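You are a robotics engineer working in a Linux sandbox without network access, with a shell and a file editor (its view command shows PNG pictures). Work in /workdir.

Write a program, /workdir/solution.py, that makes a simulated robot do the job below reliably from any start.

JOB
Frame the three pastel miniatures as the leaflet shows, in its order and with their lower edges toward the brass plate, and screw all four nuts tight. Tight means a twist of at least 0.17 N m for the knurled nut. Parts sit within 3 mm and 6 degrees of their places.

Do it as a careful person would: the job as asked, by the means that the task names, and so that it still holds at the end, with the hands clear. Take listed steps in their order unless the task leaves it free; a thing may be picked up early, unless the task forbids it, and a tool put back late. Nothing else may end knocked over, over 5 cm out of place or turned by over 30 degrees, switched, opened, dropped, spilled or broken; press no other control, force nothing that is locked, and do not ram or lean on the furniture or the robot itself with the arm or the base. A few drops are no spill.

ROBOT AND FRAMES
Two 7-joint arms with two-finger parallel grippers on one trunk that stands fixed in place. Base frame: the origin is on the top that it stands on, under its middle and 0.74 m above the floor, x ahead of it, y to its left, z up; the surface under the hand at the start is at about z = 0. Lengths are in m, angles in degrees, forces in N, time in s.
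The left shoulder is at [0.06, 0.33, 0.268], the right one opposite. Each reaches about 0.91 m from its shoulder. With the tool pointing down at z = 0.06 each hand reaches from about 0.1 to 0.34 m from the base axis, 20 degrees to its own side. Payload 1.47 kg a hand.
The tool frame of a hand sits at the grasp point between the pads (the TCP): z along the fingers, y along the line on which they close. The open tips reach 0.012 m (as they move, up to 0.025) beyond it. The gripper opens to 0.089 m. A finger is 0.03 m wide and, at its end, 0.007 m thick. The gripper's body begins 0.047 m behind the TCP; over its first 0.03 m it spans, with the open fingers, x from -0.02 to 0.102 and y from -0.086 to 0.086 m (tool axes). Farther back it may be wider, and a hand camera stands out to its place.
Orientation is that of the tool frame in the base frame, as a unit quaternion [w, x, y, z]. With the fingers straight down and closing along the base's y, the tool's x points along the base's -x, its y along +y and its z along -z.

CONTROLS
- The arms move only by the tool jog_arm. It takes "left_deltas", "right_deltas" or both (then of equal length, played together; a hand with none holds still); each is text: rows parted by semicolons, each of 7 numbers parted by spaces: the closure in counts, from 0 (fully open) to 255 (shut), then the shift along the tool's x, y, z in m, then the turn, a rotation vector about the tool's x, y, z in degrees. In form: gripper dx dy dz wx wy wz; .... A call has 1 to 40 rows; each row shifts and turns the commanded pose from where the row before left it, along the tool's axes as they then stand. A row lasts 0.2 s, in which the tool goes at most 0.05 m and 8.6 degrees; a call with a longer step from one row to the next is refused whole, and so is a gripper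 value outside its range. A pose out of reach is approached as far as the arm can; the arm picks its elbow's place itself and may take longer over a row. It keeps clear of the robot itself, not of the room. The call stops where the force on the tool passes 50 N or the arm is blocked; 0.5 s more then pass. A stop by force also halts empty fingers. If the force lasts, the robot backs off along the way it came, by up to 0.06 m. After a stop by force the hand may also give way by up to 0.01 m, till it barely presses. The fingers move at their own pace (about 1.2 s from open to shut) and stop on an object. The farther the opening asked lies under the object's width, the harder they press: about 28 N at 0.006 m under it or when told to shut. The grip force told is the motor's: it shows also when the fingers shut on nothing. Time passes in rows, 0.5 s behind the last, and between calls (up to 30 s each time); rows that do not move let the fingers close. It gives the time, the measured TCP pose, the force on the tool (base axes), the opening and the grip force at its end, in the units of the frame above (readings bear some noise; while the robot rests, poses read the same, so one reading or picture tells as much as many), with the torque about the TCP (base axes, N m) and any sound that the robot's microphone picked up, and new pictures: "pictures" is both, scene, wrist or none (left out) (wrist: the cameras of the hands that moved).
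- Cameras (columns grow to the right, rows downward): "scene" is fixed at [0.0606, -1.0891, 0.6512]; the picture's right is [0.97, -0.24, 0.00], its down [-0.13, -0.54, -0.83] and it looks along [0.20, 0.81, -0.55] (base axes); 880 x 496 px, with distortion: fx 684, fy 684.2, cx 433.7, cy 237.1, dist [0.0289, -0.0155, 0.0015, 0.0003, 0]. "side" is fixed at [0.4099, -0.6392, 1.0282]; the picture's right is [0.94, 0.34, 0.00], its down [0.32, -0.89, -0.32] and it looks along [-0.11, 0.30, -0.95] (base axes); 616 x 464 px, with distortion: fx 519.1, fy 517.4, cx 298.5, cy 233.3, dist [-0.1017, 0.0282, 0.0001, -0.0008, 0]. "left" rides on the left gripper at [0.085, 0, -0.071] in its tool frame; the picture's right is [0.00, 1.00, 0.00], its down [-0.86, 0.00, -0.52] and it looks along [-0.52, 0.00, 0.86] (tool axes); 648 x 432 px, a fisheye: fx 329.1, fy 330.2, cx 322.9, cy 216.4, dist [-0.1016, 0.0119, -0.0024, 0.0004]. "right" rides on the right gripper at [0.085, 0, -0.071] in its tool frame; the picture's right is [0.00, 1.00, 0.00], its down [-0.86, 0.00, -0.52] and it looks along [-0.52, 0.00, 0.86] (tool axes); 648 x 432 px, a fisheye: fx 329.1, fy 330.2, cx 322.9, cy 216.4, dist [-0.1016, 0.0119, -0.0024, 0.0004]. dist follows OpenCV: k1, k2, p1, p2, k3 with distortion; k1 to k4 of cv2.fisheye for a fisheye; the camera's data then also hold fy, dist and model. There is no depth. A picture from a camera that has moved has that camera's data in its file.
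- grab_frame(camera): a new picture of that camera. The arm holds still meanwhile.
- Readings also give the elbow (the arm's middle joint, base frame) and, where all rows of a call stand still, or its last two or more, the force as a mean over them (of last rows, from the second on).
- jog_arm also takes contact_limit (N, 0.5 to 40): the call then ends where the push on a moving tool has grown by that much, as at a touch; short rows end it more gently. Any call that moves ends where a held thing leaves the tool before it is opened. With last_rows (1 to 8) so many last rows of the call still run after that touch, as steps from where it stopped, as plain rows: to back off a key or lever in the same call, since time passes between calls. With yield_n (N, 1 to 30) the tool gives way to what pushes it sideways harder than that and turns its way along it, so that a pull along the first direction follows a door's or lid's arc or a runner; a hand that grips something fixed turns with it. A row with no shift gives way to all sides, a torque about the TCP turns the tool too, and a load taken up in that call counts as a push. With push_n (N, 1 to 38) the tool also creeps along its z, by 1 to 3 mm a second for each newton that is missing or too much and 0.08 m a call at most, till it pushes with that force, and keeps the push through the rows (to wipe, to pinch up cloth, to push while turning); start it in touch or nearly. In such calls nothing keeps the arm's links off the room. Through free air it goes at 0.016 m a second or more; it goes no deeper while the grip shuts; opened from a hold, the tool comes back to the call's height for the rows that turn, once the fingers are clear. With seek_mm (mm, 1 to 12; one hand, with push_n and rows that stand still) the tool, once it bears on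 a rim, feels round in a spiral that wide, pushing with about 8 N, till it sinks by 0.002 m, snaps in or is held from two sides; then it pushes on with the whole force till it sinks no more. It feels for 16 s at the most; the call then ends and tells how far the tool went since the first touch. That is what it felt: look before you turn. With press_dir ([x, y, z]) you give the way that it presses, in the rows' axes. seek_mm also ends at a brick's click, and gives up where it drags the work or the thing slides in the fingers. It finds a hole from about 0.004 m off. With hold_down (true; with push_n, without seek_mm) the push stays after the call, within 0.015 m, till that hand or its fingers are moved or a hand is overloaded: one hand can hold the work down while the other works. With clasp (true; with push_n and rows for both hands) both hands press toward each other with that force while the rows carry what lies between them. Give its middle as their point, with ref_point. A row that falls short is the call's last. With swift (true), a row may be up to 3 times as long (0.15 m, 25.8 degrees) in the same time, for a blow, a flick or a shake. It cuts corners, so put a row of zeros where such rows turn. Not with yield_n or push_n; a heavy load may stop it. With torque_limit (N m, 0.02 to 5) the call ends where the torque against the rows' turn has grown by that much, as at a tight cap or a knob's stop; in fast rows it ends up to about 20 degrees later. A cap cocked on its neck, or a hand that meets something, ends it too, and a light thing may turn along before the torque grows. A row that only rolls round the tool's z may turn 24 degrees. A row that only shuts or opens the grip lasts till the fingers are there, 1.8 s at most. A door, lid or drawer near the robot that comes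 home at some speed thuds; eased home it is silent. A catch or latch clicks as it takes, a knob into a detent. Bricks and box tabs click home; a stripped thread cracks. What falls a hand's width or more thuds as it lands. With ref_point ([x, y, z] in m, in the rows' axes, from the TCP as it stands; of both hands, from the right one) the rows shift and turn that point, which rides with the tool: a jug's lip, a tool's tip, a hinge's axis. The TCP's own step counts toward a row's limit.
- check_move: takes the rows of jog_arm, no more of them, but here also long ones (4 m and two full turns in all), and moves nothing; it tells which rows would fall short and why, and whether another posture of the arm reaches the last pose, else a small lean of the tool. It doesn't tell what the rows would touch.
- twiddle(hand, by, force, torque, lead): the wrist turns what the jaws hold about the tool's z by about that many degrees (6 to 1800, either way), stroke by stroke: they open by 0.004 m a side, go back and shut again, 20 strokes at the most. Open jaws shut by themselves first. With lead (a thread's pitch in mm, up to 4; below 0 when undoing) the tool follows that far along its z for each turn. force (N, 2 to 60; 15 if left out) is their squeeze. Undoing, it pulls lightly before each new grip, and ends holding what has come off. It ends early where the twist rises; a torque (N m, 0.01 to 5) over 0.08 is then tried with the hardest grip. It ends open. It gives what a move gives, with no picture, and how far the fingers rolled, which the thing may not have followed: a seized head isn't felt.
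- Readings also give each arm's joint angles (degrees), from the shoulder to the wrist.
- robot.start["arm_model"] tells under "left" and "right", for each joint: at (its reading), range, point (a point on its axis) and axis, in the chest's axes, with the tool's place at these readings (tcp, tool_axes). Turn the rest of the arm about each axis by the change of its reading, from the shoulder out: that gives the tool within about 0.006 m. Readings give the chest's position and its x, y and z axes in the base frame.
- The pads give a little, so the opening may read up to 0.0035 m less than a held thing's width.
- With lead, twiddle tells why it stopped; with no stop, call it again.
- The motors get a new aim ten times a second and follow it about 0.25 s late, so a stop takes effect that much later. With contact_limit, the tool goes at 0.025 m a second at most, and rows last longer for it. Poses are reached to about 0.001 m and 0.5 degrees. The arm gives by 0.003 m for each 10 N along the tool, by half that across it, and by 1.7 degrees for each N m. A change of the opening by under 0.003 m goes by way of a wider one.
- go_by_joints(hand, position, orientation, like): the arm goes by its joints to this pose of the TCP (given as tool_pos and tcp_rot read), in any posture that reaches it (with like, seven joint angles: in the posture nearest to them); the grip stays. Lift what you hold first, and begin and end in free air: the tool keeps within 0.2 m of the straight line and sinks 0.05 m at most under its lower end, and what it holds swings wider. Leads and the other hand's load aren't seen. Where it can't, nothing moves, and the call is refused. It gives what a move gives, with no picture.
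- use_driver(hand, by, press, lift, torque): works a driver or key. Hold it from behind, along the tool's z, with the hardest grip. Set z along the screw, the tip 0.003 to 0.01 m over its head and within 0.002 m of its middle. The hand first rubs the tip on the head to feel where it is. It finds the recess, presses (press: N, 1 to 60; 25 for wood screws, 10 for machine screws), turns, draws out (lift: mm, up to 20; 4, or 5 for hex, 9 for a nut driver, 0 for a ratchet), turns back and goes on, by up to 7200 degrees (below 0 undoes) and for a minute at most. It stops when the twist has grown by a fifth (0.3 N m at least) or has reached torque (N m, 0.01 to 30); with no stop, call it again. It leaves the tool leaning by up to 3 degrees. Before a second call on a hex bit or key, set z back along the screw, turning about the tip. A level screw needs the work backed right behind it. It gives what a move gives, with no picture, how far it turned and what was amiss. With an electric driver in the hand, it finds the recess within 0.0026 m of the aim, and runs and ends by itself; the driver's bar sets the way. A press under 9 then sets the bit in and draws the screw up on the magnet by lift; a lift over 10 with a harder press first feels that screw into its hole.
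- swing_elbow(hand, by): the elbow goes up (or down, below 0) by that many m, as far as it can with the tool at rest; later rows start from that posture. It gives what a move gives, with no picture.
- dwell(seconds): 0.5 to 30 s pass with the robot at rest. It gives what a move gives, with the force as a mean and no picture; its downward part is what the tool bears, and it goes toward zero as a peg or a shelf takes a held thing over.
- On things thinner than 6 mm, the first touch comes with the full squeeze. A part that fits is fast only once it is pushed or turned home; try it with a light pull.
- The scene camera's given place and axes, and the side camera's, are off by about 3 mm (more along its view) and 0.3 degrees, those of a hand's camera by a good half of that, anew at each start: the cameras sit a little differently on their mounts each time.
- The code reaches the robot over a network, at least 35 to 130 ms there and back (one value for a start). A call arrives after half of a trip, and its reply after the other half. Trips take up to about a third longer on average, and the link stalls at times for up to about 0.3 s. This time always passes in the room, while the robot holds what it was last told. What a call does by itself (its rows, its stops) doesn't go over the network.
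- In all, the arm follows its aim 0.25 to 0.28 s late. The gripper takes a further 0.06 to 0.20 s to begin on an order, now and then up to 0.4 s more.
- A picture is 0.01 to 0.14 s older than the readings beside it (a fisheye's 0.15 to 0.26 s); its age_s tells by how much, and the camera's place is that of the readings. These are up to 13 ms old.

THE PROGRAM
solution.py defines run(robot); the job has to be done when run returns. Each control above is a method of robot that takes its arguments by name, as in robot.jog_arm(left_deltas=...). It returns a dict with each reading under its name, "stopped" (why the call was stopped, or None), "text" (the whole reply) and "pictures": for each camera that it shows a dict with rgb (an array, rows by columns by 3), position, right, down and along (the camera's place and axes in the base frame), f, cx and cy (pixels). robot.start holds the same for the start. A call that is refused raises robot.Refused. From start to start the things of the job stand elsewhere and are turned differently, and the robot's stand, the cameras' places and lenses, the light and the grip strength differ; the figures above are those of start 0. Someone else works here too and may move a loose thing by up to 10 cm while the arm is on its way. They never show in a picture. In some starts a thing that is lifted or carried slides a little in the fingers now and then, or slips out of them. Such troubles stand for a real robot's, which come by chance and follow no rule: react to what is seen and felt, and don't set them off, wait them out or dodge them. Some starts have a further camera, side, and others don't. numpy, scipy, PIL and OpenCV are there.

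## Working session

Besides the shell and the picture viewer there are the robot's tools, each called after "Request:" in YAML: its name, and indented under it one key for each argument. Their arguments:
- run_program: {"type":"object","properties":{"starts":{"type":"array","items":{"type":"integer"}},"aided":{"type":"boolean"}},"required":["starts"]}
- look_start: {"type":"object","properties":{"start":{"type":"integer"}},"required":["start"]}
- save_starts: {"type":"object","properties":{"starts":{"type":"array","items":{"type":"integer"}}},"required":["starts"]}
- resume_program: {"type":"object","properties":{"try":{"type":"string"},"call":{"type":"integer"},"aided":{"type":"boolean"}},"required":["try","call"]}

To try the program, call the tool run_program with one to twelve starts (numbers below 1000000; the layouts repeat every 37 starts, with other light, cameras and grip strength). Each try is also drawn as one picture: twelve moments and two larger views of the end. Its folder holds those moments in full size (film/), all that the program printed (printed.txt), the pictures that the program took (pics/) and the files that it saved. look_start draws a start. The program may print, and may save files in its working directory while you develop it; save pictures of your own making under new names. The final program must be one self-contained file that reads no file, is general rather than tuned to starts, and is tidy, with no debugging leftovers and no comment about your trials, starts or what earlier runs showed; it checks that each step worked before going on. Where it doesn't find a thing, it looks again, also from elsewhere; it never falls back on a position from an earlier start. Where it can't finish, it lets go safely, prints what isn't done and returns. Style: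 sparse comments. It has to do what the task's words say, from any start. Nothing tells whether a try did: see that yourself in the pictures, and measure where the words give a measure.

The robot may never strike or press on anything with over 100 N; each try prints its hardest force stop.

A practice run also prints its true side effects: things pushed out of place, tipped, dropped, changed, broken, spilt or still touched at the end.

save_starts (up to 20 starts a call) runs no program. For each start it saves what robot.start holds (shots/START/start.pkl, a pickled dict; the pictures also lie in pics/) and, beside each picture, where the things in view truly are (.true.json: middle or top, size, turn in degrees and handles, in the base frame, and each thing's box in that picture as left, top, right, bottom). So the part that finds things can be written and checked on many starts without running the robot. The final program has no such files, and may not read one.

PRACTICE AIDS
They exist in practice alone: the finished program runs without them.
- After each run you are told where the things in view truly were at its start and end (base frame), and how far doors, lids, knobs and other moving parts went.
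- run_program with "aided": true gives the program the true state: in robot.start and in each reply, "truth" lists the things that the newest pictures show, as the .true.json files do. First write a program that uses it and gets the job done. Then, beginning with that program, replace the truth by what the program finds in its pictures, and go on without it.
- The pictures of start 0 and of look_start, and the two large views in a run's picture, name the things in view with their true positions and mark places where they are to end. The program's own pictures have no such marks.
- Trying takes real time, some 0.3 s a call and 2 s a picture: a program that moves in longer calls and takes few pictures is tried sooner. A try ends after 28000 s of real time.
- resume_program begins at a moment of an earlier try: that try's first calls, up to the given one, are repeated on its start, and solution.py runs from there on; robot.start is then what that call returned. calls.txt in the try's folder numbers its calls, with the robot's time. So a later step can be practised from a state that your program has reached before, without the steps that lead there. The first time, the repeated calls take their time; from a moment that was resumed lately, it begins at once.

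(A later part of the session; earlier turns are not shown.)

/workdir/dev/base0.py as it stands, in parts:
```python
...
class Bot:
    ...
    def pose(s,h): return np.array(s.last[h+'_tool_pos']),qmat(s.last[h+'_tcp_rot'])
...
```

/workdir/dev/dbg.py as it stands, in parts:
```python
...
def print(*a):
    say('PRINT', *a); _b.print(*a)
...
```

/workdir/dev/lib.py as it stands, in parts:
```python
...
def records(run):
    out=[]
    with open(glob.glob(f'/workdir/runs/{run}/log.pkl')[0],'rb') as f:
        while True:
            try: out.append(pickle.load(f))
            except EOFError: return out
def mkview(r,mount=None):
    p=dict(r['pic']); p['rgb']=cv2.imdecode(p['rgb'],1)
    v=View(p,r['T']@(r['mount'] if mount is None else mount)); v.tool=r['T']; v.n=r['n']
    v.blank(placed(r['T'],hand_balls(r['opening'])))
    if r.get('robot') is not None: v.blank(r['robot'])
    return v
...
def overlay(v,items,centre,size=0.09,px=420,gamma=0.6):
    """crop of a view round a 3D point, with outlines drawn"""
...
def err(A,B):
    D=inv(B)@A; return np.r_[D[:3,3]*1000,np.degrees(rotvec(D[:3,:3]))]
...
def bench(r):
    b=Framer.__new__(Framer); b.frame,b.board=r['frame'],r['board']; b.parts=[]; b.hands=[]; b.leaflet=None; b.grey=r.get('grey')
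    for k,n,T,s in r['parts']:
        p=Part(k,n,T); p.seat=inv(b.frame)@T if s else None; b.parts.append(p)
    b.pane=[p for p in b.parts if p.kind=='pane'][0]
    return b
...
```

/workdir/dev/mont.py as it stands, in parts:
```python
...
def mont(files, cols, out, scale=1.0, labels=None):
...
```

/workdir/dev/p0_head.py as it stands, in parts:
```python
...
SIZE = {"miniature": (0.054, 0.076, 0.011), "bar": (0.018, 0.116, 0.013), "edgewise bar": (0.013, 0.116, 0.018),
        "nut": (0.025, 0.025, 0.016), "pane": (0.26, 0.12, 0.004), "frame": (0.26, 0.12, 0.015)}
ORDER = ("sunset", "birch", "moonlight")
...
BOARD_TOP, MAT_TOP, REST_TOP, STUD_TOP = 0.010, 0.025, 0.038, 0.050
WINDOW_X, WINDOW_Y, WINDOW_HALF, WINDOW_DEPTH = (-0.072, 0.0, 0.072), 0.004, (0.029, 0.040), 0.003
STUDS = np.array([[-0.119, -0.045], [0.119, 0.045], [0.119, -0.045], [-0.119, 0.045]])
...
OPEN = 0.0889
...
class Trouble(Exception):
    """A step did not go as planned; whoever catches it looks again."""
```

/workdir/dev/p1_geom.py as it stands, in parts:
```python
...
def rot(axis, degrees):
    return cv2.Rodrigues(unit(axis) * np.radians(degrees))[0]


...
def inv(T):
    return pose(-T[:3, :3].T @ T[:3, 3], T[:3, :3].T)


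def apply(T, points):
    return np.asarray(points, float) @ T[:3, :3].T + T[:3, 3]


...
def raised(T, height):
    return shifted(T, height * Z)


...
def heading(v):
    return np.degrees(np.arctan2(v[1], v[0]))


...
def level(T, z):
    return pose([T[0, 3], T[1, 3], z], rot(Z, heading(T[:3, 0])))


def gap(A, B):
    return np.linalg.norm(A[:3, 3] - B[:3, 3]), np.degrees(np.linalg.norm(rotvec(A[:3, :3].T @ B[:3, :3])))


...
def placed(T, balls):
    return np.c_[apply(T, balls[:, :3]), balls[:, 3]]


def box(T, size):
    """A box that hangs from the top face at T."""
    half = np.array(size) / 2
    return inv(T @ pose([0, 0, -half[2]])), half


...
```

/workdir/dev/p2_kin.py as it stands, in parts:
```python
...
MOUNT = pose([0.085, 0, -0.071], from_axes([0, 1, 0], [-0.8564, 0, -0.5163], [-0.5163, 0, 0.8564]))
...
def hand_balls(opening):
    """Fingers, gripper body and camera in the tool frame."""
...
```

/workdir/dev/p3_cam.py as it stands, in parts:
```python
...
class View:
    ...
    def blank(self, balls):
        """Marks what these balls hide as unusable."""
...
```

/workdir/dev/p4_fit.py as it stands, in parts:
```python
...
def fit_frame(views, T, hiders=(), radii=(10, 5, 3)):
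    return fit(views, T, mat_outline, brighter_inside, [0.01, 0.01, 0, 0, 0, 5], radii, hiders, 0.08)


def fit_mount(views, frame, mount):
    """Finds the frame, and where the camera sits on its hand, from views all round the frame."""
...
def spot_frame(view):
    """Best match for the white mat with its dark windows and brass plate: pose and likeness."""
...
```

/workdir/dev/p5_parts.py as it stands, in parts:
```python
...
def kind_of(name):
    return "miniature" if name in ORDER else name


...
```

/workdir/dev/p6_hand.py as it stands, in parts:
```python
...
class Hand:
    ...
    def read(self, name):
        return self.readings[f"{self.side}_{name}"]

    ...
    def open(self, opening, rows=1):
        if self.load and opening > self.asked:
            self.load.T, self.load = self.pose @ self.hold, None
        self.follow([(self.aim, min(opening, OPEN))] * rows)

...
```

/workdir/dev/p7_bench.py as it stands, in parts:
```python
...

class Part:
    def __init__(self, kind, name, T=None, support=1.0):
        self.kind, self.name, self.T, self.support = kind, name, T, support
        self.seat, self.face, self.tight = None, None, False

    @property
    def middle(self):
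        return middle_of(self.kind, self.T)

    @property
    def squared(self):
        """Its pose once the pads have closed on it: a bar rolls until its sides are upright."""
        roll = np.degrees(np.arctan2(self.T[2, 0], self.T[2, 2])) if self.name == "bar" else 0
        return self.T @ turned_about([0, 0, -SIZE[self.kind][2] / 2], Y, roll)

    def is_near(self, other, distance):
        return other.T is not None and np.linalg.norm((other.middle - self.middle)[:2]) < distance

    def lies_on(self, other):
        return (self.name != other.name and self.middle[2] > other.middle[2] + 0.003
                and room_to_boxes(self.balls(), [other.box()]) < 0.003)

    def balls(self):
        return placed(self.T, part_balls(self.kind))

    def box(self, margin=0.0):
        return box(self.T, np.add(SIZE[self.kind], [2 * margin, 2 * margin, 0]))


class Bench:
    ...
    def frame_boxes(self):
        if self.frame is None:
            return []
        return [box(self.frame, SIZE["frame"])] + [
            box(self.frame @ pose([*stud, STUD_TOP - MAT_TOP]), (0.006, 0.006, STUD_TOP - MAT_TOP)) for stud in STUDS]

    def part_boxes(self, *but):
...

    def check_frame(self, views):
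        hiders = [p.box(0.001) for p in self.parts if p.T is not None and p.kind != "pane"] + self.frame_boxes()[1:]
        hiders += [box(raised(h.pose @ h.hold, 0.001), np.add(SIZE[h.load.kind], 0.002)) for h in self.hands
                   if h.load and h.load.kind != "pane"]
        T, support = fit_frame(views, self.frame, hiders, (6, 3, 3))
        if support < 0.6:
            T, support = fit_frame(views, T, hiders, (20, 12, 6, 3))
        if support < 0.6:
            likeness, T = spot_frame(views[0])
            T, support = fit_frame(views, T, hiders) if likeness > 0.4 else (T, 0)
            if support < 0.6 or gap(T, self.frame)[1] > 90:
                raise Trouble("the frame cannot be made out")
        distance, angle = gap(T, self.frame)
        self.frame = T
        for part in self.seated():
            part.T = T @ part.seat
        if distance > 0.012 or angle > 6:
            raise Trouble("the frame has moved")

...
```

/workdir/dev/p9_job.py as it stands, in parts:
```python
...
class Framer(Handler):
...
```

View /workdir/v/a.png

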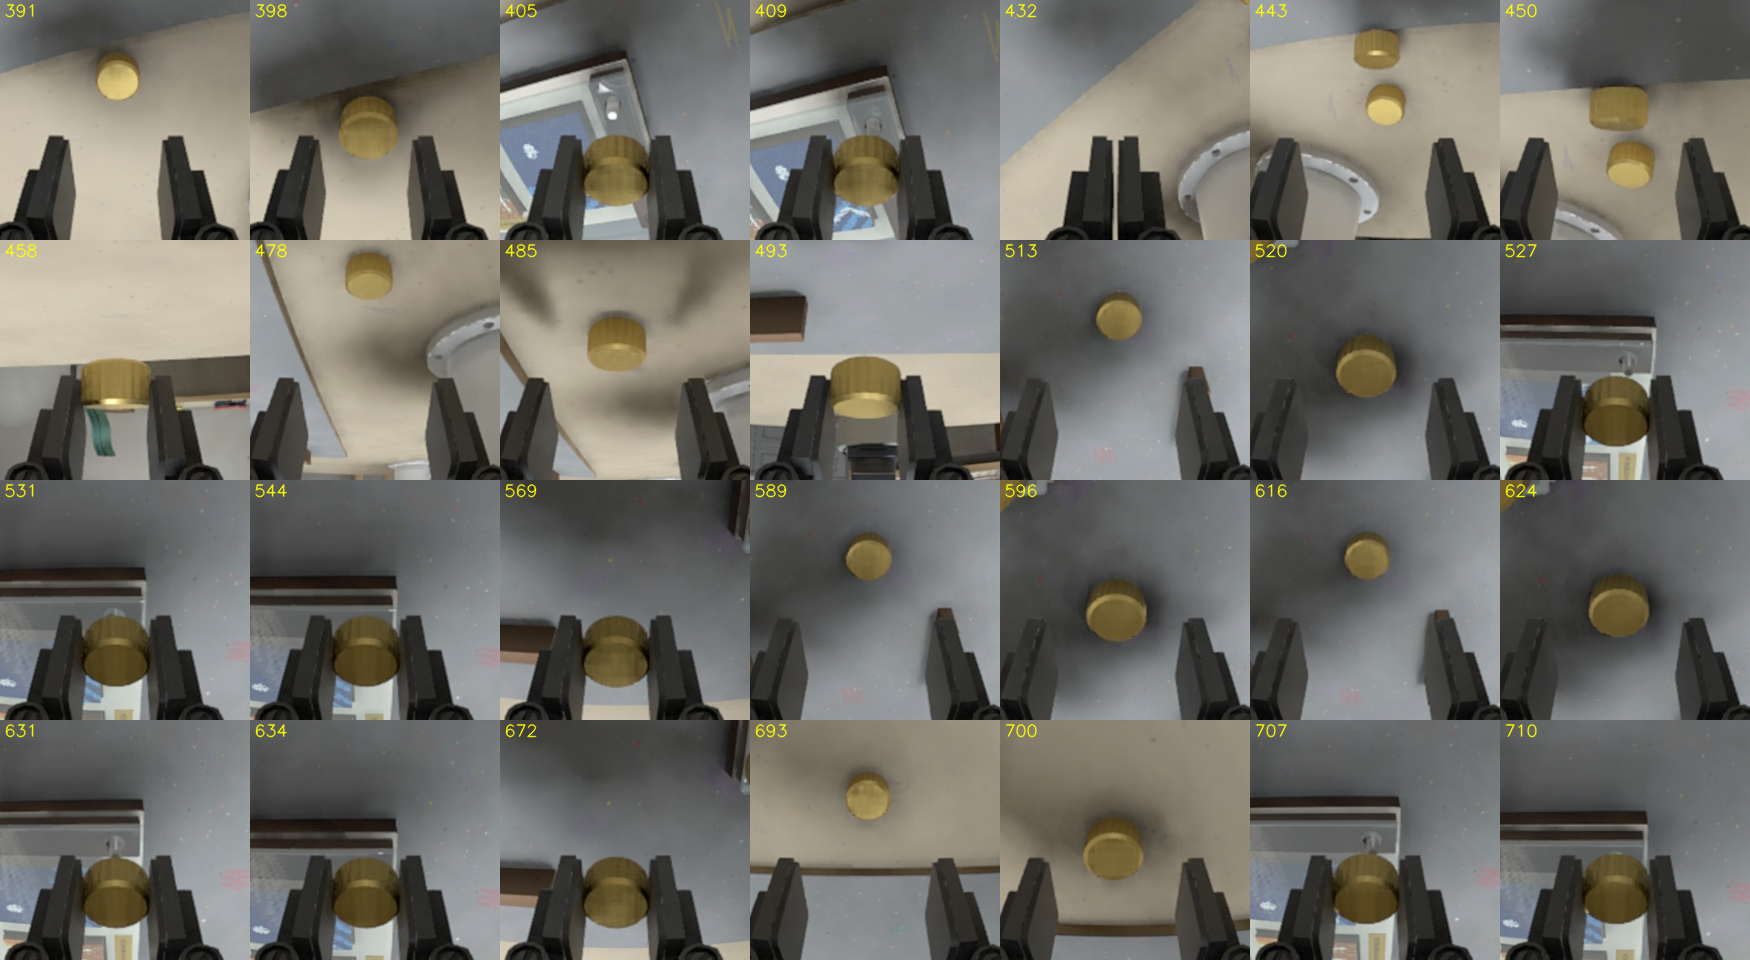

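View /workdir/v/b.png

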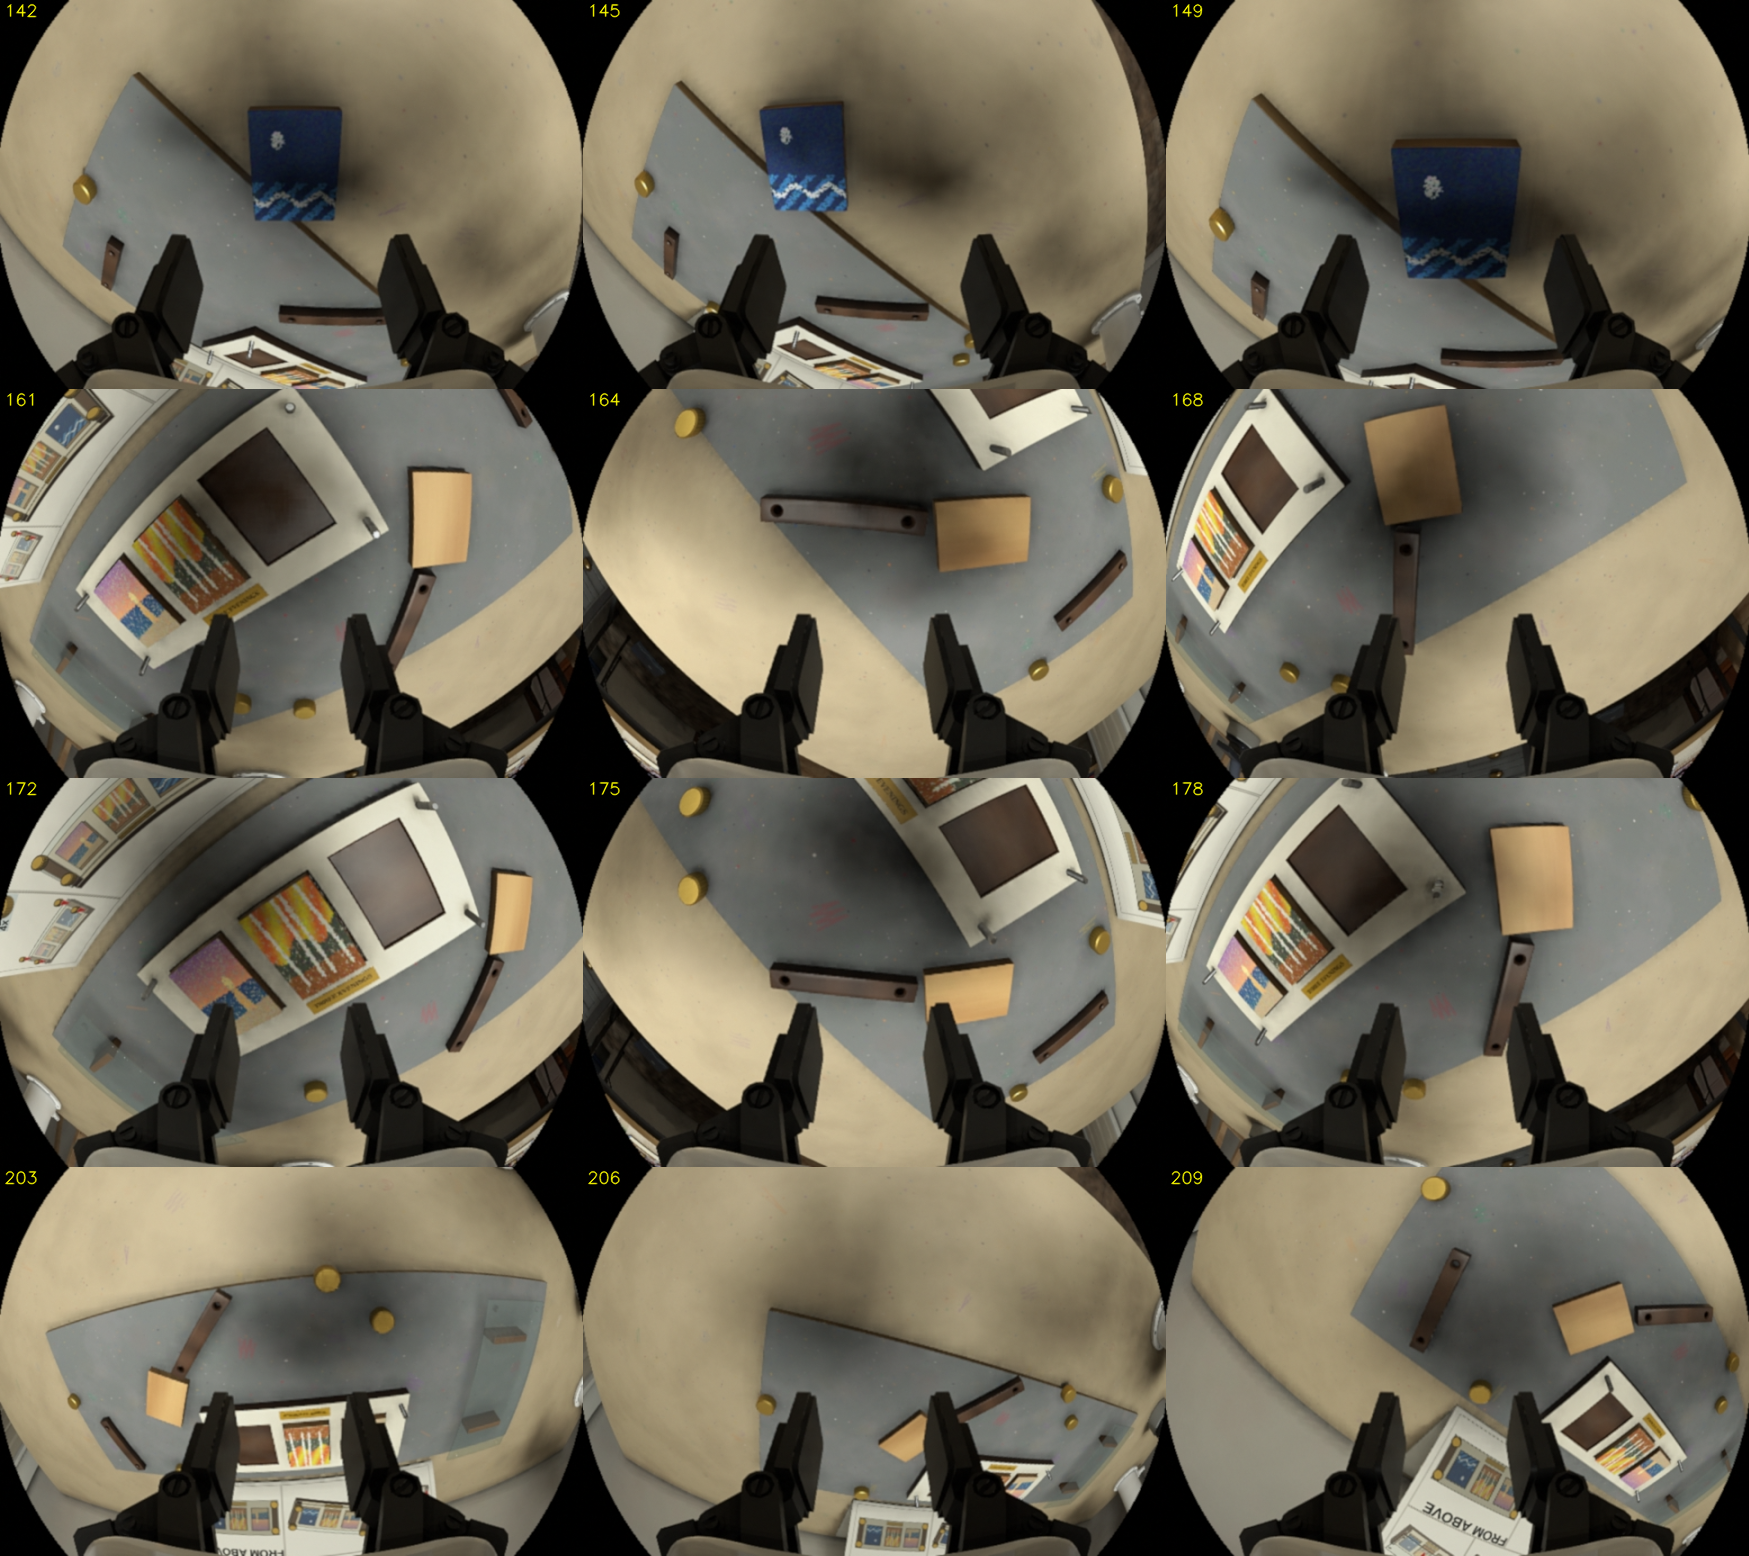

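```bash
cd /workdir && sed -n 125,248p dev/p4_fit.py; cat runs/047_start246918/pics/527_right.json; cat > dev/t_rp.py <<'E'
exec(open('/workdir/dev/lib.py').read())
def pic(run,n,side='right',mount=MOUNT,opening=OPEN):
    f=f'/workdir/runs/{run}/pics/{n:03d}_{side}'; p=json.load(open(f+'.json')); p['rgb']=cv2.imread(f+'.png')[...,::-1]
    tool=View(p).T@inv(MOUNT); v=View(p,tool@mount); v.tool=tool; v.n=n; v.blank(placed(tool,hand_balls(opening))); return v
E
cat > dev/t_rp1.py <<'E'
exec(open('/workdir/dev/t_rp.py').read())
run='047_start246918'
F0=pose([0.428,-0.2,MAT_TOP],rot(Z,-90))
frame,mount,s=fit_mount([pic(run,n) for n in (53,57,60,64,67)],F0,MOUNT); print(err(frame,F0),err(mount,MOUNT),s)
b=Framer.__new__(Framer); b.frame=frame; b.board=level(F0,0); b.parts=[]; b.leaflet=None
for k,n,seat in [('miniature',ORDER[i],pose([WINDOW_X[i],WINDOW_Y,0.008])) for i in range(3)]+[('bar','bar',pose([x,0,0.013])) for x in (-0.119,0.119)]:
    p=Part(k,n,frame@seat); p.seat=seat; b.parts.append(p)
b.hands=[]
for n,o in [(349,0),(352,0),(356,0),(364,1),(367,1),(405,1),(409,1),(527,1),(531,1),(541,1),(544,1),(554,1),(557,1),(631,1),(634,1),(644,1),(647,1),(657,1),(660,1),(707,1),(710,1),(720,1),(723,1),(734,1),(737,1),(775,1),(778,1),(815,1),(818,1)]:
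    if not o: continue
    v=pic(run,n,mount=mount,opening=0.025)
    try: b.check_frame([v]); m=''
    except Trouble as e: m=e
    print(n,err(b.frame,F0)[[0,1,5]],'tool in frame',(1000*apply(inv(b.frame),v.tool[:3,3])).round(1),'tool',(1000*v.tool[:3,3]).round(1),'cam yaw %.0f'%heading(b.frame[:3,:3].T@v.tool[:3,0]),'%.2f'%fit_frame([v],b.frame,[],(3,))[1],m)
pickle.dump((mount,b.frame),open('/workdir/dev/rp.pkl','wb'))
E
python3 dev/t_rp1.py
```

```text
    pixels = view.project(points)
    slope = np.stack([view.project(points + 1e-4 * axis) - pixels for axis in np.eye(3)], -1) / 1e-4
    tangent = unit(np.einsum("nij,nj->ni", slope, along))
    normal = tangent[:, ::-1] * [-1, 1]
    normal *= np.where(np.einsum("ni,nij,nj->n", normal, slope, out) < 0, -1, 1)[:, None]
    seen = view.shows(pixels + 2 * normal) & view.shows(pixels - 2 * normal)
    if hiders:
        seen &= ~behind(view.eye, points, hiders)
    if not seen.any():
        return None
    points, pixels, tangent, normal = points[seen], pixels[seen], tangent[seen], normal[seen]
    offsets = np.arange(-radius - 1, radius + 1.1, 0.5)
    line = pixels[:, None] + offsets[:, None] * normal[:, None]
    profile = sum(view.sample(line + k * tangent[:, None]) for k in (-2, -1, 0, 1, 2)) / 5
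    strength = contrast(profile[:, :-4], profile[:, 4:]) * view.shows(line)[:, 2:-2]
    shade = cv2.blur(profile.mean(2), (13, 1), borderType=cv2.BORDER_REPLICATE)[:, 2:-2] + 12
    return points, np.einsum("ni,nij->nj", normal, slope[seen]), offsets[2:-2], strength, shade


def pick_edges(offsets, strength, shade, expected, spread, faint):
    """Offset of the most telling edge near where it is expected, and how far it can be trusted."""
    peak = np.zeros(strength.shape, bool)
    peak[:, 1:-1] = (strength[:, 1:-1] >= strength[:, :-2]) & (strength[:, 1:-1] > strength[:, 2:])
    clear = peak * np.minimum(strength / shade / faint, 2.5) ** 2
    at = (clear / (1 + ((offsets - expected[:, None]) / spread) ** 2)).argmax(1)
    rows = np.arange(len(at))
    near = np.abs(offsets - offsets[at, None]) < 1.6
    mass = np.maximum(strength - 0.6 * strength[rows, at, None], 0) * near + 1e-9
    return (mass * offsets).sum(1) / mass.sum(1), np.clip(clear[rows, at] - 0.25, 0, 1)


def motion_rows(points, slope, T):
    return np.c_[slope @ T[:3, :3], np.cross(points - T[:3, 3], slope) @ T[:3, :3]]


def settle_edges(J, found, doubt, prior, radius, faint):
    """Least-squares step that lays the outline on the edges found; also the share of it that then lies on one."""
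    offsets, strength, shade = found
    step = np.zeros(J.shape[1])
    for spread in np.geomspace(radius, max(0.6, radius / 5), 5):
        offset, trust = pick_edges(offsets, strength, shade, J @ step, spread, faint)
        weight = trust / (1 + ((offset - J @ step) / spread) ** 2) ** 2 / (1 + spread) ** 2
        step = np.linalg.solve(J.T @ (weight[:, None] * J) + np.diag(doubt ** -2.0),
                               J.T @ (weight * offset) + prior / doubt ** 2)
    return step, trust * (np.abs(offset - J @ step) < 1.0)


def fit(views, T, outline, contrast, doubt, radii=(10, 5, 3), hiders=(), faint=0.1):
    """Moves T onto the thing; doubt is how far it may be off along and about its own axes (m, degrees)."""
    doubt = np.maximum(np.r_[doubt[:3], np.radians(doubt[3:])], 1e-7)
    start, hits = T, np.zeros(1)
    for radius in radii:
        found = [f for f in (find_edges(view, T, outline, contrast, radius, hiders) for view in views) if f]
        if sum(len(f[0]) for f in found) < 12:
            return T, 0.0
        points, slope, strength, shade = (np.concatenate([f[i] for f in found]) for i in (0, 1, 3, 4))
        back = inv(T) @ start
        step, hits = settle_edges(motion_rows(points, slope, T), (found[0][2], strength, shade), doubt,
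                                  np.r_[back[:3, 3], rotvec(back[:3, :3])], radius, faint)
        T = T @ twist(step)
    return T, hits.mean()


def fit_frame(views, T, hiders=(), radii=(10, 5, 3)):
    return fit(views, T, mat_outline, brighter_inside, [0.01, 0.01, 0, 0, 0, 5], radii, hiders, 0.08)


def fit_mount(views, frame, mount):
    """Finds the frame, and where the camera sits on its hand, from views all round the frame."""
    doubt = np.r_[0.02, 0.02, [1e-7] * 3, 0.2, [0.002] * 3, [0.005] * 3]
    hits = np.zeros(1)
    for radius in (10, 6, 3, 3):
        rows, parts = [], []
        for view in views:
            view.T = view.tool @ mount
            found = find_edges(view, frame, mat_outline, brighter_inside, radius, ())
            if found:
                rows.append(np.c_[motion_rows(*found[:2], frame), -motion_rows(*found[:2], view.T)])
                parts.append(found)
        if not parts:
            break
        back = inv(mount) @ MOUNT
        step, hits = settle_edges(np.vstack(rows), (parts[0][2], *(np.vstack([f[i] for f in parts]) for i in (3, 4))),
                                  doubt, np.r_[np.zeros(6), back[:3, 3], rotvec(back[:3, :3])], radius, 0.2)
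        frame, mount = frame @ twist(step[:6]), mount @ twist(step[6:])
    return frame, mount, hits.mean()


# ---------------------------------------------------------------- spotting things

def stamp(half, yaw, step):
    """A thing's own x and y at each cell of a square patch in which it lies turned by yaw."""
    cells = sheet(pose(R=rot(Z, -yaw)), half, half, step)
    return cells[..., 0], cells[..., 1]


def correlate(image, kernel):
    return cv2.filter2D(image, -1, kernel.astype(np.float32), borderType=cv2.BORDER_CONSTANT)


def spot_frame(view):
    """Best match for the white mat with its dark windows and brass plate: pose and likeness."""
    step = 0.005
    ground = sheet(pose([0.5, 0, MAT_TOP]), 0.55, 0.75, step)
    pixels = view.project(ground)
    shown = view.shows(pixels).astype(np.float32)
    image = view.sample(pixels).min(2) / 255 * shown
    best = 0.0, None
    for yaw in range(0, 360, 6):
        x, y = stamp(0.16, yaw, step)
        area = (np.abs(x) < 0.142) & (np.abs(y) < 0.072)
        pattern = np.where((np.abs(x) < 0.13) & (np.abs(y) < 0.06), 1.0, 0.4)
        pattern[(np.abs(np.abs(np.abs(x) - 0.036) - 0.036) < WINDOW_HALF[0])
                & (np.abs(y - WINDOW_Y) < WINDOW_HALF[1])] = 0.2
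        pattern[(np.abs(x) < 0.03) & (np.abs(y + 0.049) < 0.0065)] = 0.2
        pattern = (pattern - pattern[area].mean()) / pattern[area].std() * area
        count = np.maximum(correlate(shown, area), 1)
        mean = correlate(image, area) / count
        spread = np.sqrt(np.maximum(correlate(image * image, area) / count - mean * mean, 0) + 0.003)
        likeness = (correlate(image, pattern) - mean * correlate(shown, pattern)) / spread / area.sum()
        at = np.unravel_index(likeness.argmax(), likeness.shape)
        if likeness[at] > best[0]:
            best = likeness[at], pose(ground[at], rot(Z, yaw))
    return best
{"position": [0.3814, -0.4042, 0.1774], "right": [-1.0, 0.0008, 0.0006], "down": [0.001, 0.8556, 0.5177], "along": [-0.0001, 0.5177, -0.8556], "f": 329.1, "cx": 322.9, "cy": 216.4, "fy": 330.2, "dist": [-0.1016, 0.0119, -0.0024, 0.0004], "model": "fisheye", "age_s": 0.209}[ 0.76  -0.815 -0.    -0.    -0.     0.111] [ 2.561  2.12   0.598 -0.245  0.101 -0.004] 0.89027494
364 [ 1.277 -0.34  -0.093] tool in frame [-118.5  -46.6   81.8] tool [381.3 -82.7 106.8] cam yaw -0 0.64 
367 [ 1.431 -0.219  0.024] tool in frame [-118.8  -44.2   63.8] tool [383.5 -82.7  88.8] cam yaw -0 0.60 
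405 [ 0.357 -1.12   0.061] tool in frame [121.5  44.3  82.1] tool [ 471.3 -321.9  107.1] cam yaw 75 0.60 
409 [ 0.502 -1.194  0.097] tool in frame [117.1  46.4  64.6] tool [ 473.4 -317.5   89.6] cam yaw 75 0.62 
527 [-7.796 -3.483 -1.721] tool in frame [128.1 -39.3  81.5] tool [ 381.4 -319.1  106.5] cam yaw 2 0.72 
531 [-8.011 -3.294 -1.652] tool in frame [126.8 -45.8  64.8] tool [ 375.3 -317.4   89.8] cam yaw -0 0.75 
541 [-7.872 -3.03  -1.679] tool in frame [127.9 -46.6  80.2] tool [ 374.7 -318.6  105.2] cam yaw -0 0.74 
544 [-7.732 -3.426 -1.566] tool in frame [131.2 -45.8  64. ] tool [ 375.2 -322.1   89. ] cam yaw -0 0.76 
554 [-7.816 -3.216 -1.654] tool in frame [129.6 -45.9  79.3] tool [ 375.1 -320.4  104.3] cam yaw 0 0.74 
557 [-8.009 -3.437 -1.599] tool in frame [130.7 -44.5  63.8] tool [ 376.4 -321.4   88.8] cam yaw -0 0.73 
631 [-7.992 -3.162 -1.7  ] tool in frame [130.1 -46.1  81. ] tool [ 374.9 -320.7  106. ] cam yaw -0 0.75 
634 [-7.761 -3.383 -1.633] tool in frame [132.7 -45.4  63.9] tool [ 375.5 -323.6   88.9] cam yaw -0 0.76 
644 [-7.541 -3.149 -1.687] tool in frame [130.2 -45.6  78.2] tool [ 375.5 -321.2  103.2] cam yaw 0 0.72 
647 [-7.98  -3.396 -1.561] tool in frame [130.1 -45.6  64.1] tool [ 375.5 -320.8   89.1] cam yaw -0 0.77 
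657 [-7.697 -3.319 -1.738] tool in frame [130.4 -44.8  79.2] tool [ 375.9 -321.3  104.2] cam yaw 0 0.72 
660 [-7.978 -3.277 -1.572] tool in frame [128.9 -44.9  63. ] tool [ 376.3 -319.7   88. ] cam yaw -0 0.74 
707 [-7.82  -3.287 -1.579] tool in frame [128.  -42.6  81.9] tool [ 378.6 -319.   106.9] cam yaw 0 0.69 
710 [-7.561 -3.465 -1.667] tool in frame [129.7 -45.2  65.9] tool [ 375.6 -320.8   90.9] cam yaw -0 0.75 
720 [-7.872 -3.12  -1.69 ] tool in frame [130.5 -45.3  80.8] tool [ 375.8 -321.2  105.8] cam yaw -0 0.73 
723 [-7.649 -3.182 -1.6  ] tool in frame [128.6 -43.9  65.8] tool [ 377.3 -319.7   90.8] cam yaw 0 0.74 
734 [-7.963 -3.185 -1.65 ] tool in frame [129.3 -45.   81.4] tool [ 376.1 -320.   106.4] cam yaw -0 0.74 
737 [-7.978 -3.023 -1.617] tool in frame [130.  -45.4  65.6] tool [ 375.9 -320.7   90.6] cam yaw -0 0.74 
775 [-7.801 -3.45  -1.691] tool in frame [119.2 -44.3  81.8] tool [ 376.7 -310.1  106.8] cam yaw -0 0.69 
778 [-7.977 -3.531 -1.633] tool in frame [119.5 -45.   63.7] tool [ 376.1 -310.1   88.7] cam yaw -0 0.72 
815 [-7.009 -4.96  -2.173] tool in frame [-118.5   45.3   84.8] tool [472.8 -76.3 109.8] cam yaw 0 0.61 
818 [-6.82  -5.146 -2.173] tool in frame [-118.9   44.9   64.5] tool [472.2 -76.   89.5] cam yaw -0 0.64 
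```

```bash
cd /workdir && cat > dev/t_rp2.py <<'E'
exec(open('/workdir/dev/t_rp.py').read())
run='047_start246918'
F0=pose([0.428,-0.2,MAT_TOP],rot(Z,-90))
mount,Fend=pickle.load(open('/workdir/dev/rp.pkl','rb'))
b=Framer.__new__(Framer); b.frame=F0; b.board=level(F0,0); b.parts=[]; b.leaflet=None
for k,n,seat in [('miniature',ORDER[i],pose([WINDOW_X[i],WINDOW_Y,0.008])) for i in range(3)]+[('bar','bar',pose([x,0,0.013])) for x in (-0.119,0.119)]:
    p=Part(k,n,F0@seat); p.seat=seat; b.parts.append(p)
def hid(T):
    b.frame=T
    for p in b.parts: p.T=T@p.seat
    return [p.box(0.001) for p in b.parts]+b.frame_boxes()[1:]
ims=[]
for n in (364,367,405,409,527,531,631,707,775,815):
    v=pic(run,n,mount=mount,opening=0.025); out=[]
    for dx in (-12,-8,-4,0,4,8):
        S=F0@pose([dx/1000,-0.001,0]); T,s=fit_frame([v],S,hid(S),(6,3,3)); T,s=fit_frame([v],T,hid(T),(3,)); out.append((s,T))
    print(n,' | '.join('%s %.2f'%(err(T,F0)[[0,1,5]].round(1),s) for s,T in out))
    if n in (409,531): ims+= [overlay(v,[(T,mat_outline,(0,0,255))],T[:3,3]*0.5+0.5*v.tool[:3,3],0.2,800) for T in (out[1][1],out[4][1])]
mont(ims,2,'/workdir/v/a.png')
E
python3 dev/t_rp2.py; ls -d runs/*/log.pkl | wc -l; nproc
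```

```text
364 [-15.2  -0.3  -0. ] 0.65 | [-8.2 -0.3  0. ] 0.59 | [-4.  -0.3  0. ] 0.62 | [ 1.3 -0.3 -0. ] 0.99 | [ 1.3 -0.3 -0. ] 0.99 | [ 7.  -0.3  0. ] 0.65
367 [-15.1  -0.2   0.2] 0.59 | [-5.8 -0.2  0.1] 0.55 | [-4.  -0.2  0.1] 0.54 | [ 1.4 -0.2  0. ] 0.95 | [ 1.4 -0.2  0. ] 0.95 | [ 7.1 -0.2  0. ] 0.58
405 [-11.6  -1.1   0.1] 0.62 | [-9.1 -1.1  0.1] 0.62 | [ 0.3 -1.1  0.1] 0.87 | [ 0.3 -1.1  0.1] 0.88 | [ 0.4 -1.1  0.1] 0.89 | [11.7 -1.1  0.1] 0.63
409 [-12.1  -1.2   0.1] 0.65 | [-5.8 -1.2  0.1] 0.66 | [ 0.5 -1.2  0.1] 0.90 | [ 0.5 -1.2  0.1] 0.90 | [ 0.5 -1.2  0.1] 0.90 | [10.  -1.2  0.1] 0.66
527 [-13.2  -3.3  -1.7] 0.67 | [-7.7 -3.5 -1.7] 0.90 | [-7.7 -3.5 -1.7] 0.90 | [ 4.3 -3.8 -1.7] 0.59 | [ 4.5 -3.8 -1.7] 0.56 | [ 9.1 -4.  -1.7] 0.55
531 [-8.  -3.3 -1.6] 0.90 | [-8.  -3.3 -1.6] 0.90 | [-8.  -3.3 -1.6] 0.91 | [-5.  -3.4 -1.6] 0.68 | [ 2.  -3.6 -1.7] 0.55 | [ 6.1 -3.7 -1.7] 0.51
631 [-8.  -3.2 -1.7] 0.93 | [-8.  -3.2 -1.7] 0.93 | [-8.  -3.2 -1.7] 0.93 | [ 3.8 -3.5 -1.7] 0.60 | [ 3.8 -3.5 -1.7] 0.61 | [ 5.8 -3.6 -1.7] 0.55
707 [-8.9 -3.3 -1.6] 0.74 | [-7.8 -3.3 -1.6] 0.84 | [-7.8 -3.3 -1.6] 0.84 | [ 3.9 -3.6 -1.6] 0.58 | [ 3.9 -3.7 -1.6] 0.56 | [ 9.  -3.8 -1.6] 0.55
775 [-15.2  -3.3  -1.6] 0.80 | [-7.8 -3.4 -1.7] 0.87 | [-7.8 -3.4 -1.7] 0.88 | [ 4.6 -3.8 -1.7] 0.54 | [ 4.6 -3.8 -1.7] 0.55 | [ 4.7 -3.8 -1.7] 0.55
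815 [-11.1  -4.9  -2.2] 0.66 | [-6.9 -5.  -2.2] 0.93 | [-6.9 -5.  -2.2] 0.93 | [-0.9 -5.2 -2.2] 0.67 | [ 5.3 -5.5 -2.2] 0.64 | [ 8.6 -5.6 -2.2] 0.75
80
2
```

View /workdir/v/a.png

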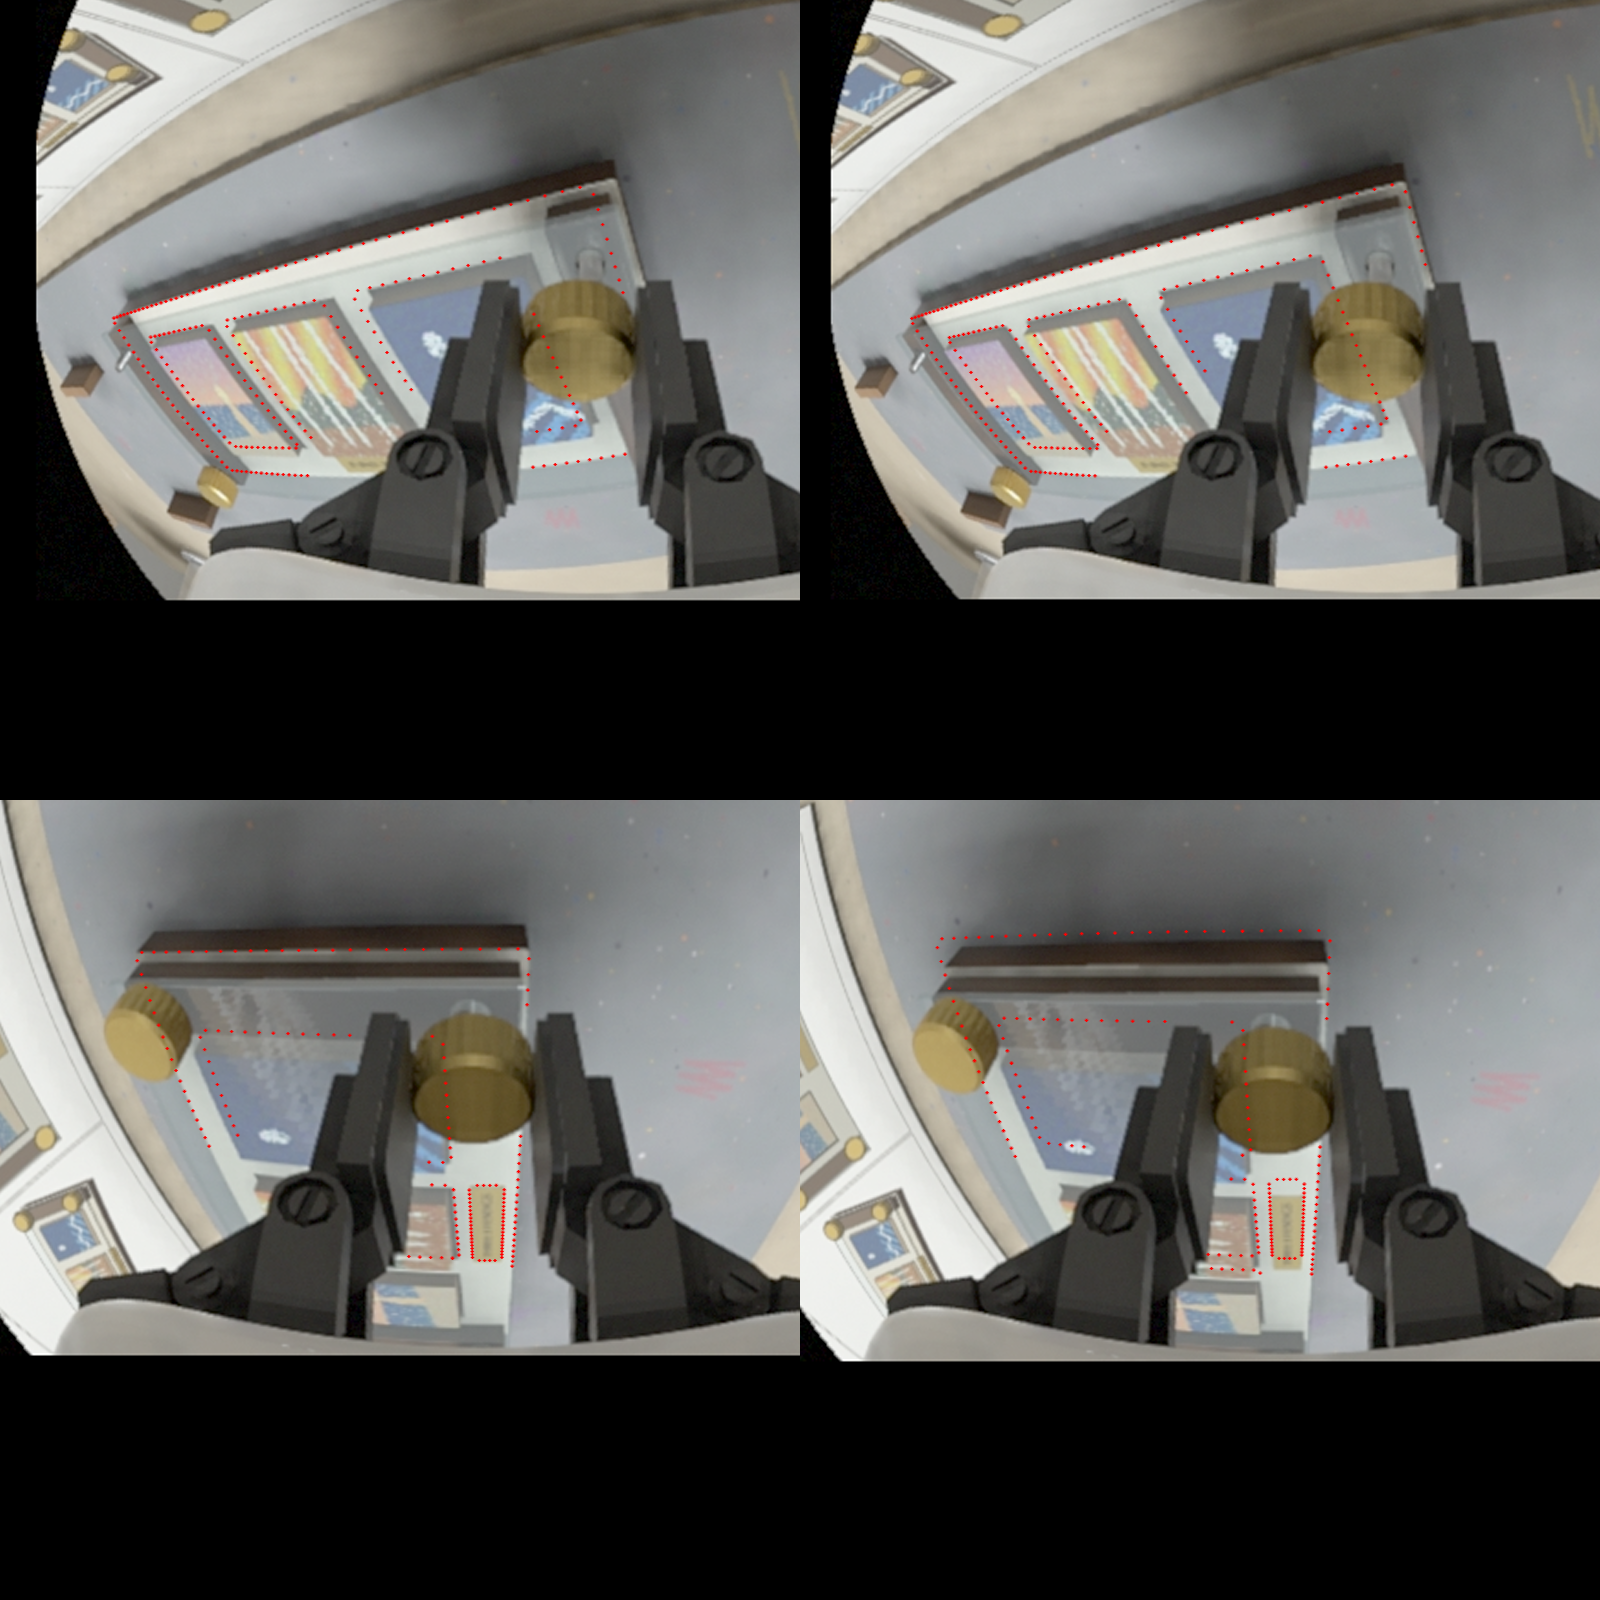

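```bash
cd /workdir && cp -r dev dev_bak8 && cat dev/ed.py && python3 - <<'E'
import re
p='/workdir/dev/p7_bench.py'; s=open(p).read()
a=s.index('    def check_frame(self, views):'); b=s.index('        distance, angle = gap(T, self.frame)\n        self.frame = T')
s=s[:a]+'''    def measure_frame(self, views, T, radii=(6, 3, 3)):
        """Fits the frame from T on, leaving out what its parts, the loose ones and the hands' loads hide."""
        hiders = [box(p.T if p.seat is None else T @ p.seat, np.add(SIZE[p.kind], [0.002, 0.002, 0]))
                  for p in self.parts if p.T is not None and p.kind != "pane"] + stud_boxes(T)
        hiders += [box(raised(h.pose @ h.hold, 0.001), np.add(SIZE[h.load.kind], 0.002)) for h in self.hands
                   if h.load and h.load.kind != "pane"]
        return fit_frame(views, T, hiders, radii)

    def check_frame(self, views):
        T, support = self.measure_frame(views, self.frame)
        if support < 0.88:
            # The long edges alone make a fair fit, also of a frame that has slid along them.
            starts = [self.measure_frame(views, T, (20, 12))[0], T @ pose(0.005 * Y), T @ pose(-0.005 * Y)]
            for start in starts + [T @ pose(x * X) for x in np.linspace(-0.016, 0.016, 9)]:
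                other = self.measure_frame(views, start)
                T, support = other if other[1] > support + 0.03 else (T, support)
        if support < 0.6:
            likeness, T = spot_frame(views[0])
            T, support = self.measure_frame(views, T, (10, 5, 3)) if likeness > 0.4 else (T, 0)
            if support < 0.6 or gap(T, self.frame)[1] > 90:
                raise Trouble("the frame cannot be made out")
'''+s[b:]
s=s.replace('''        if self.frame is None:
            return []
        return [box(self.frame, SIZE["frame"])] + [
            box(self.frame @ pose([*stud, STUD_TOP - MAT_TOP]), (0.006, 0.006, STUD_TOP - MAT_TOP)) for stud in STUDS]
''','''        return [] if self.frame is None else [box(self.frame, SIZE["frame"]), *stud_boxes(self.frame)]
''')
s=s.replace('''class Part:
''','''def stud_boxes(frame):
    return [box(frame @ pose([*stud, STUD_TOP - MAT_TOP]), (0.006, 0.006, STUD_TOP - MAT_TOP)) for stud in STUDS]


class Part:
''',1)
open(p,'w').write(s)
E
cat > dev/t_cf.py <<'E'
exec(open('/workdir/dev/lib.py').read())
import types
rng=np.random.default_rng(0); S=[]; bad=0; N=0
runs=sorted(glob.glob('/workdir/runs/0[34]*/log.pkl'))[int(sys.argv[1])::2][-9:]
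for f in runs:
    run=f.split('/')[3]; R=records(run)
    for i,r in enumerate(R[:-1]):
        if not('line_up' in r['tag'] or 'check_seats' in r['tag']) or i%2: continue
        try: b=bench(r)
        except Exception: continue
        b.hands=[types.SimpleNamespace(pose=r['T'],hold=r['hold'],load=r['load'] and Part(kind_of(r['load']),r['load']))]
        v=mkview(r); ref=R[i+1]['frame']; s0=b.measure_frame([v],ref)[1]; S.append(s0)
        for k in range(2):
            b=bench(r); b.hands=[types.SimpleNamespace(pose=r['T'],hold=r['hold'],load=r['load'] and Part(kind_of(r['load']),r['load']))]
            d=k*rng.uniform(-1,1,3)*[0.01,0.006,3]; b.frame=b.frame@pose([d[0],d[1],0],rot(Z,d[2])); m=''
            try: b.check_frame([v])
            except Trouble as e: m=e
            N+=1
            if gap(b.frame,ref)[0]>0.001: bad+=1; print(run,i,r['load'],k,d,err(b.frame,ref)[[0,1,5]],'%.2f %.2f'%(s0,b.measure_frame([v],b.frame)[1]),m,flush=True)
print(N,bad,np.percentile(S,[0,2,10,25,50,90]),time.process_time())
E
(timeout 400 python3 dev/t_cf.py 0 > v/cf0.txt 2>&1 &) ; timeout 400 python3 dev/t_cf.py 1; sleep 5; cat v/cf0.txt
```

```text
d='/workdir/dev/'
def sub(f,a,b):
    s=open(d+f).read(); assert s.count(a)==1,(f,a,s.count(a)); open(d+f,'w').write(s.replace(a,b))
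def cut(f,a,b,new):
    s=open(d+f).read(); assert s.count(a)==1,(f,a,s.count(a)); i=s.index(a); j=s.index(b,i+1) if b else len(s); open(d+f,'w').write(s[:i]+new+s[j:])
040_start95 108 nut 1 [ 0.001 -0.006  1.278] [ 2.024 -5.023  1.518] 0.89 0.23 the frame cannot be made out
166 1 [0.702 0.766 0.853 0.908 0.949 0.991] 10.511158835
038_start98 70 nut 1 [-0.006  0.002 -1.829] [-7.348  0.029 -0.04 ] 0.84 0.84 
038_start98 74 nut 1 [-0.009 -0.     1.465] [-1.155 -0.009  0.026] 0.96 0.96 
046_start72 84 nut 0 [-0.  0. -0.] [-1.338  0.016  0.037] 0.92 0.92 
206 3 [0.748 0.835 0.887 0.922 0.967 1.   ] 10.20477952
```

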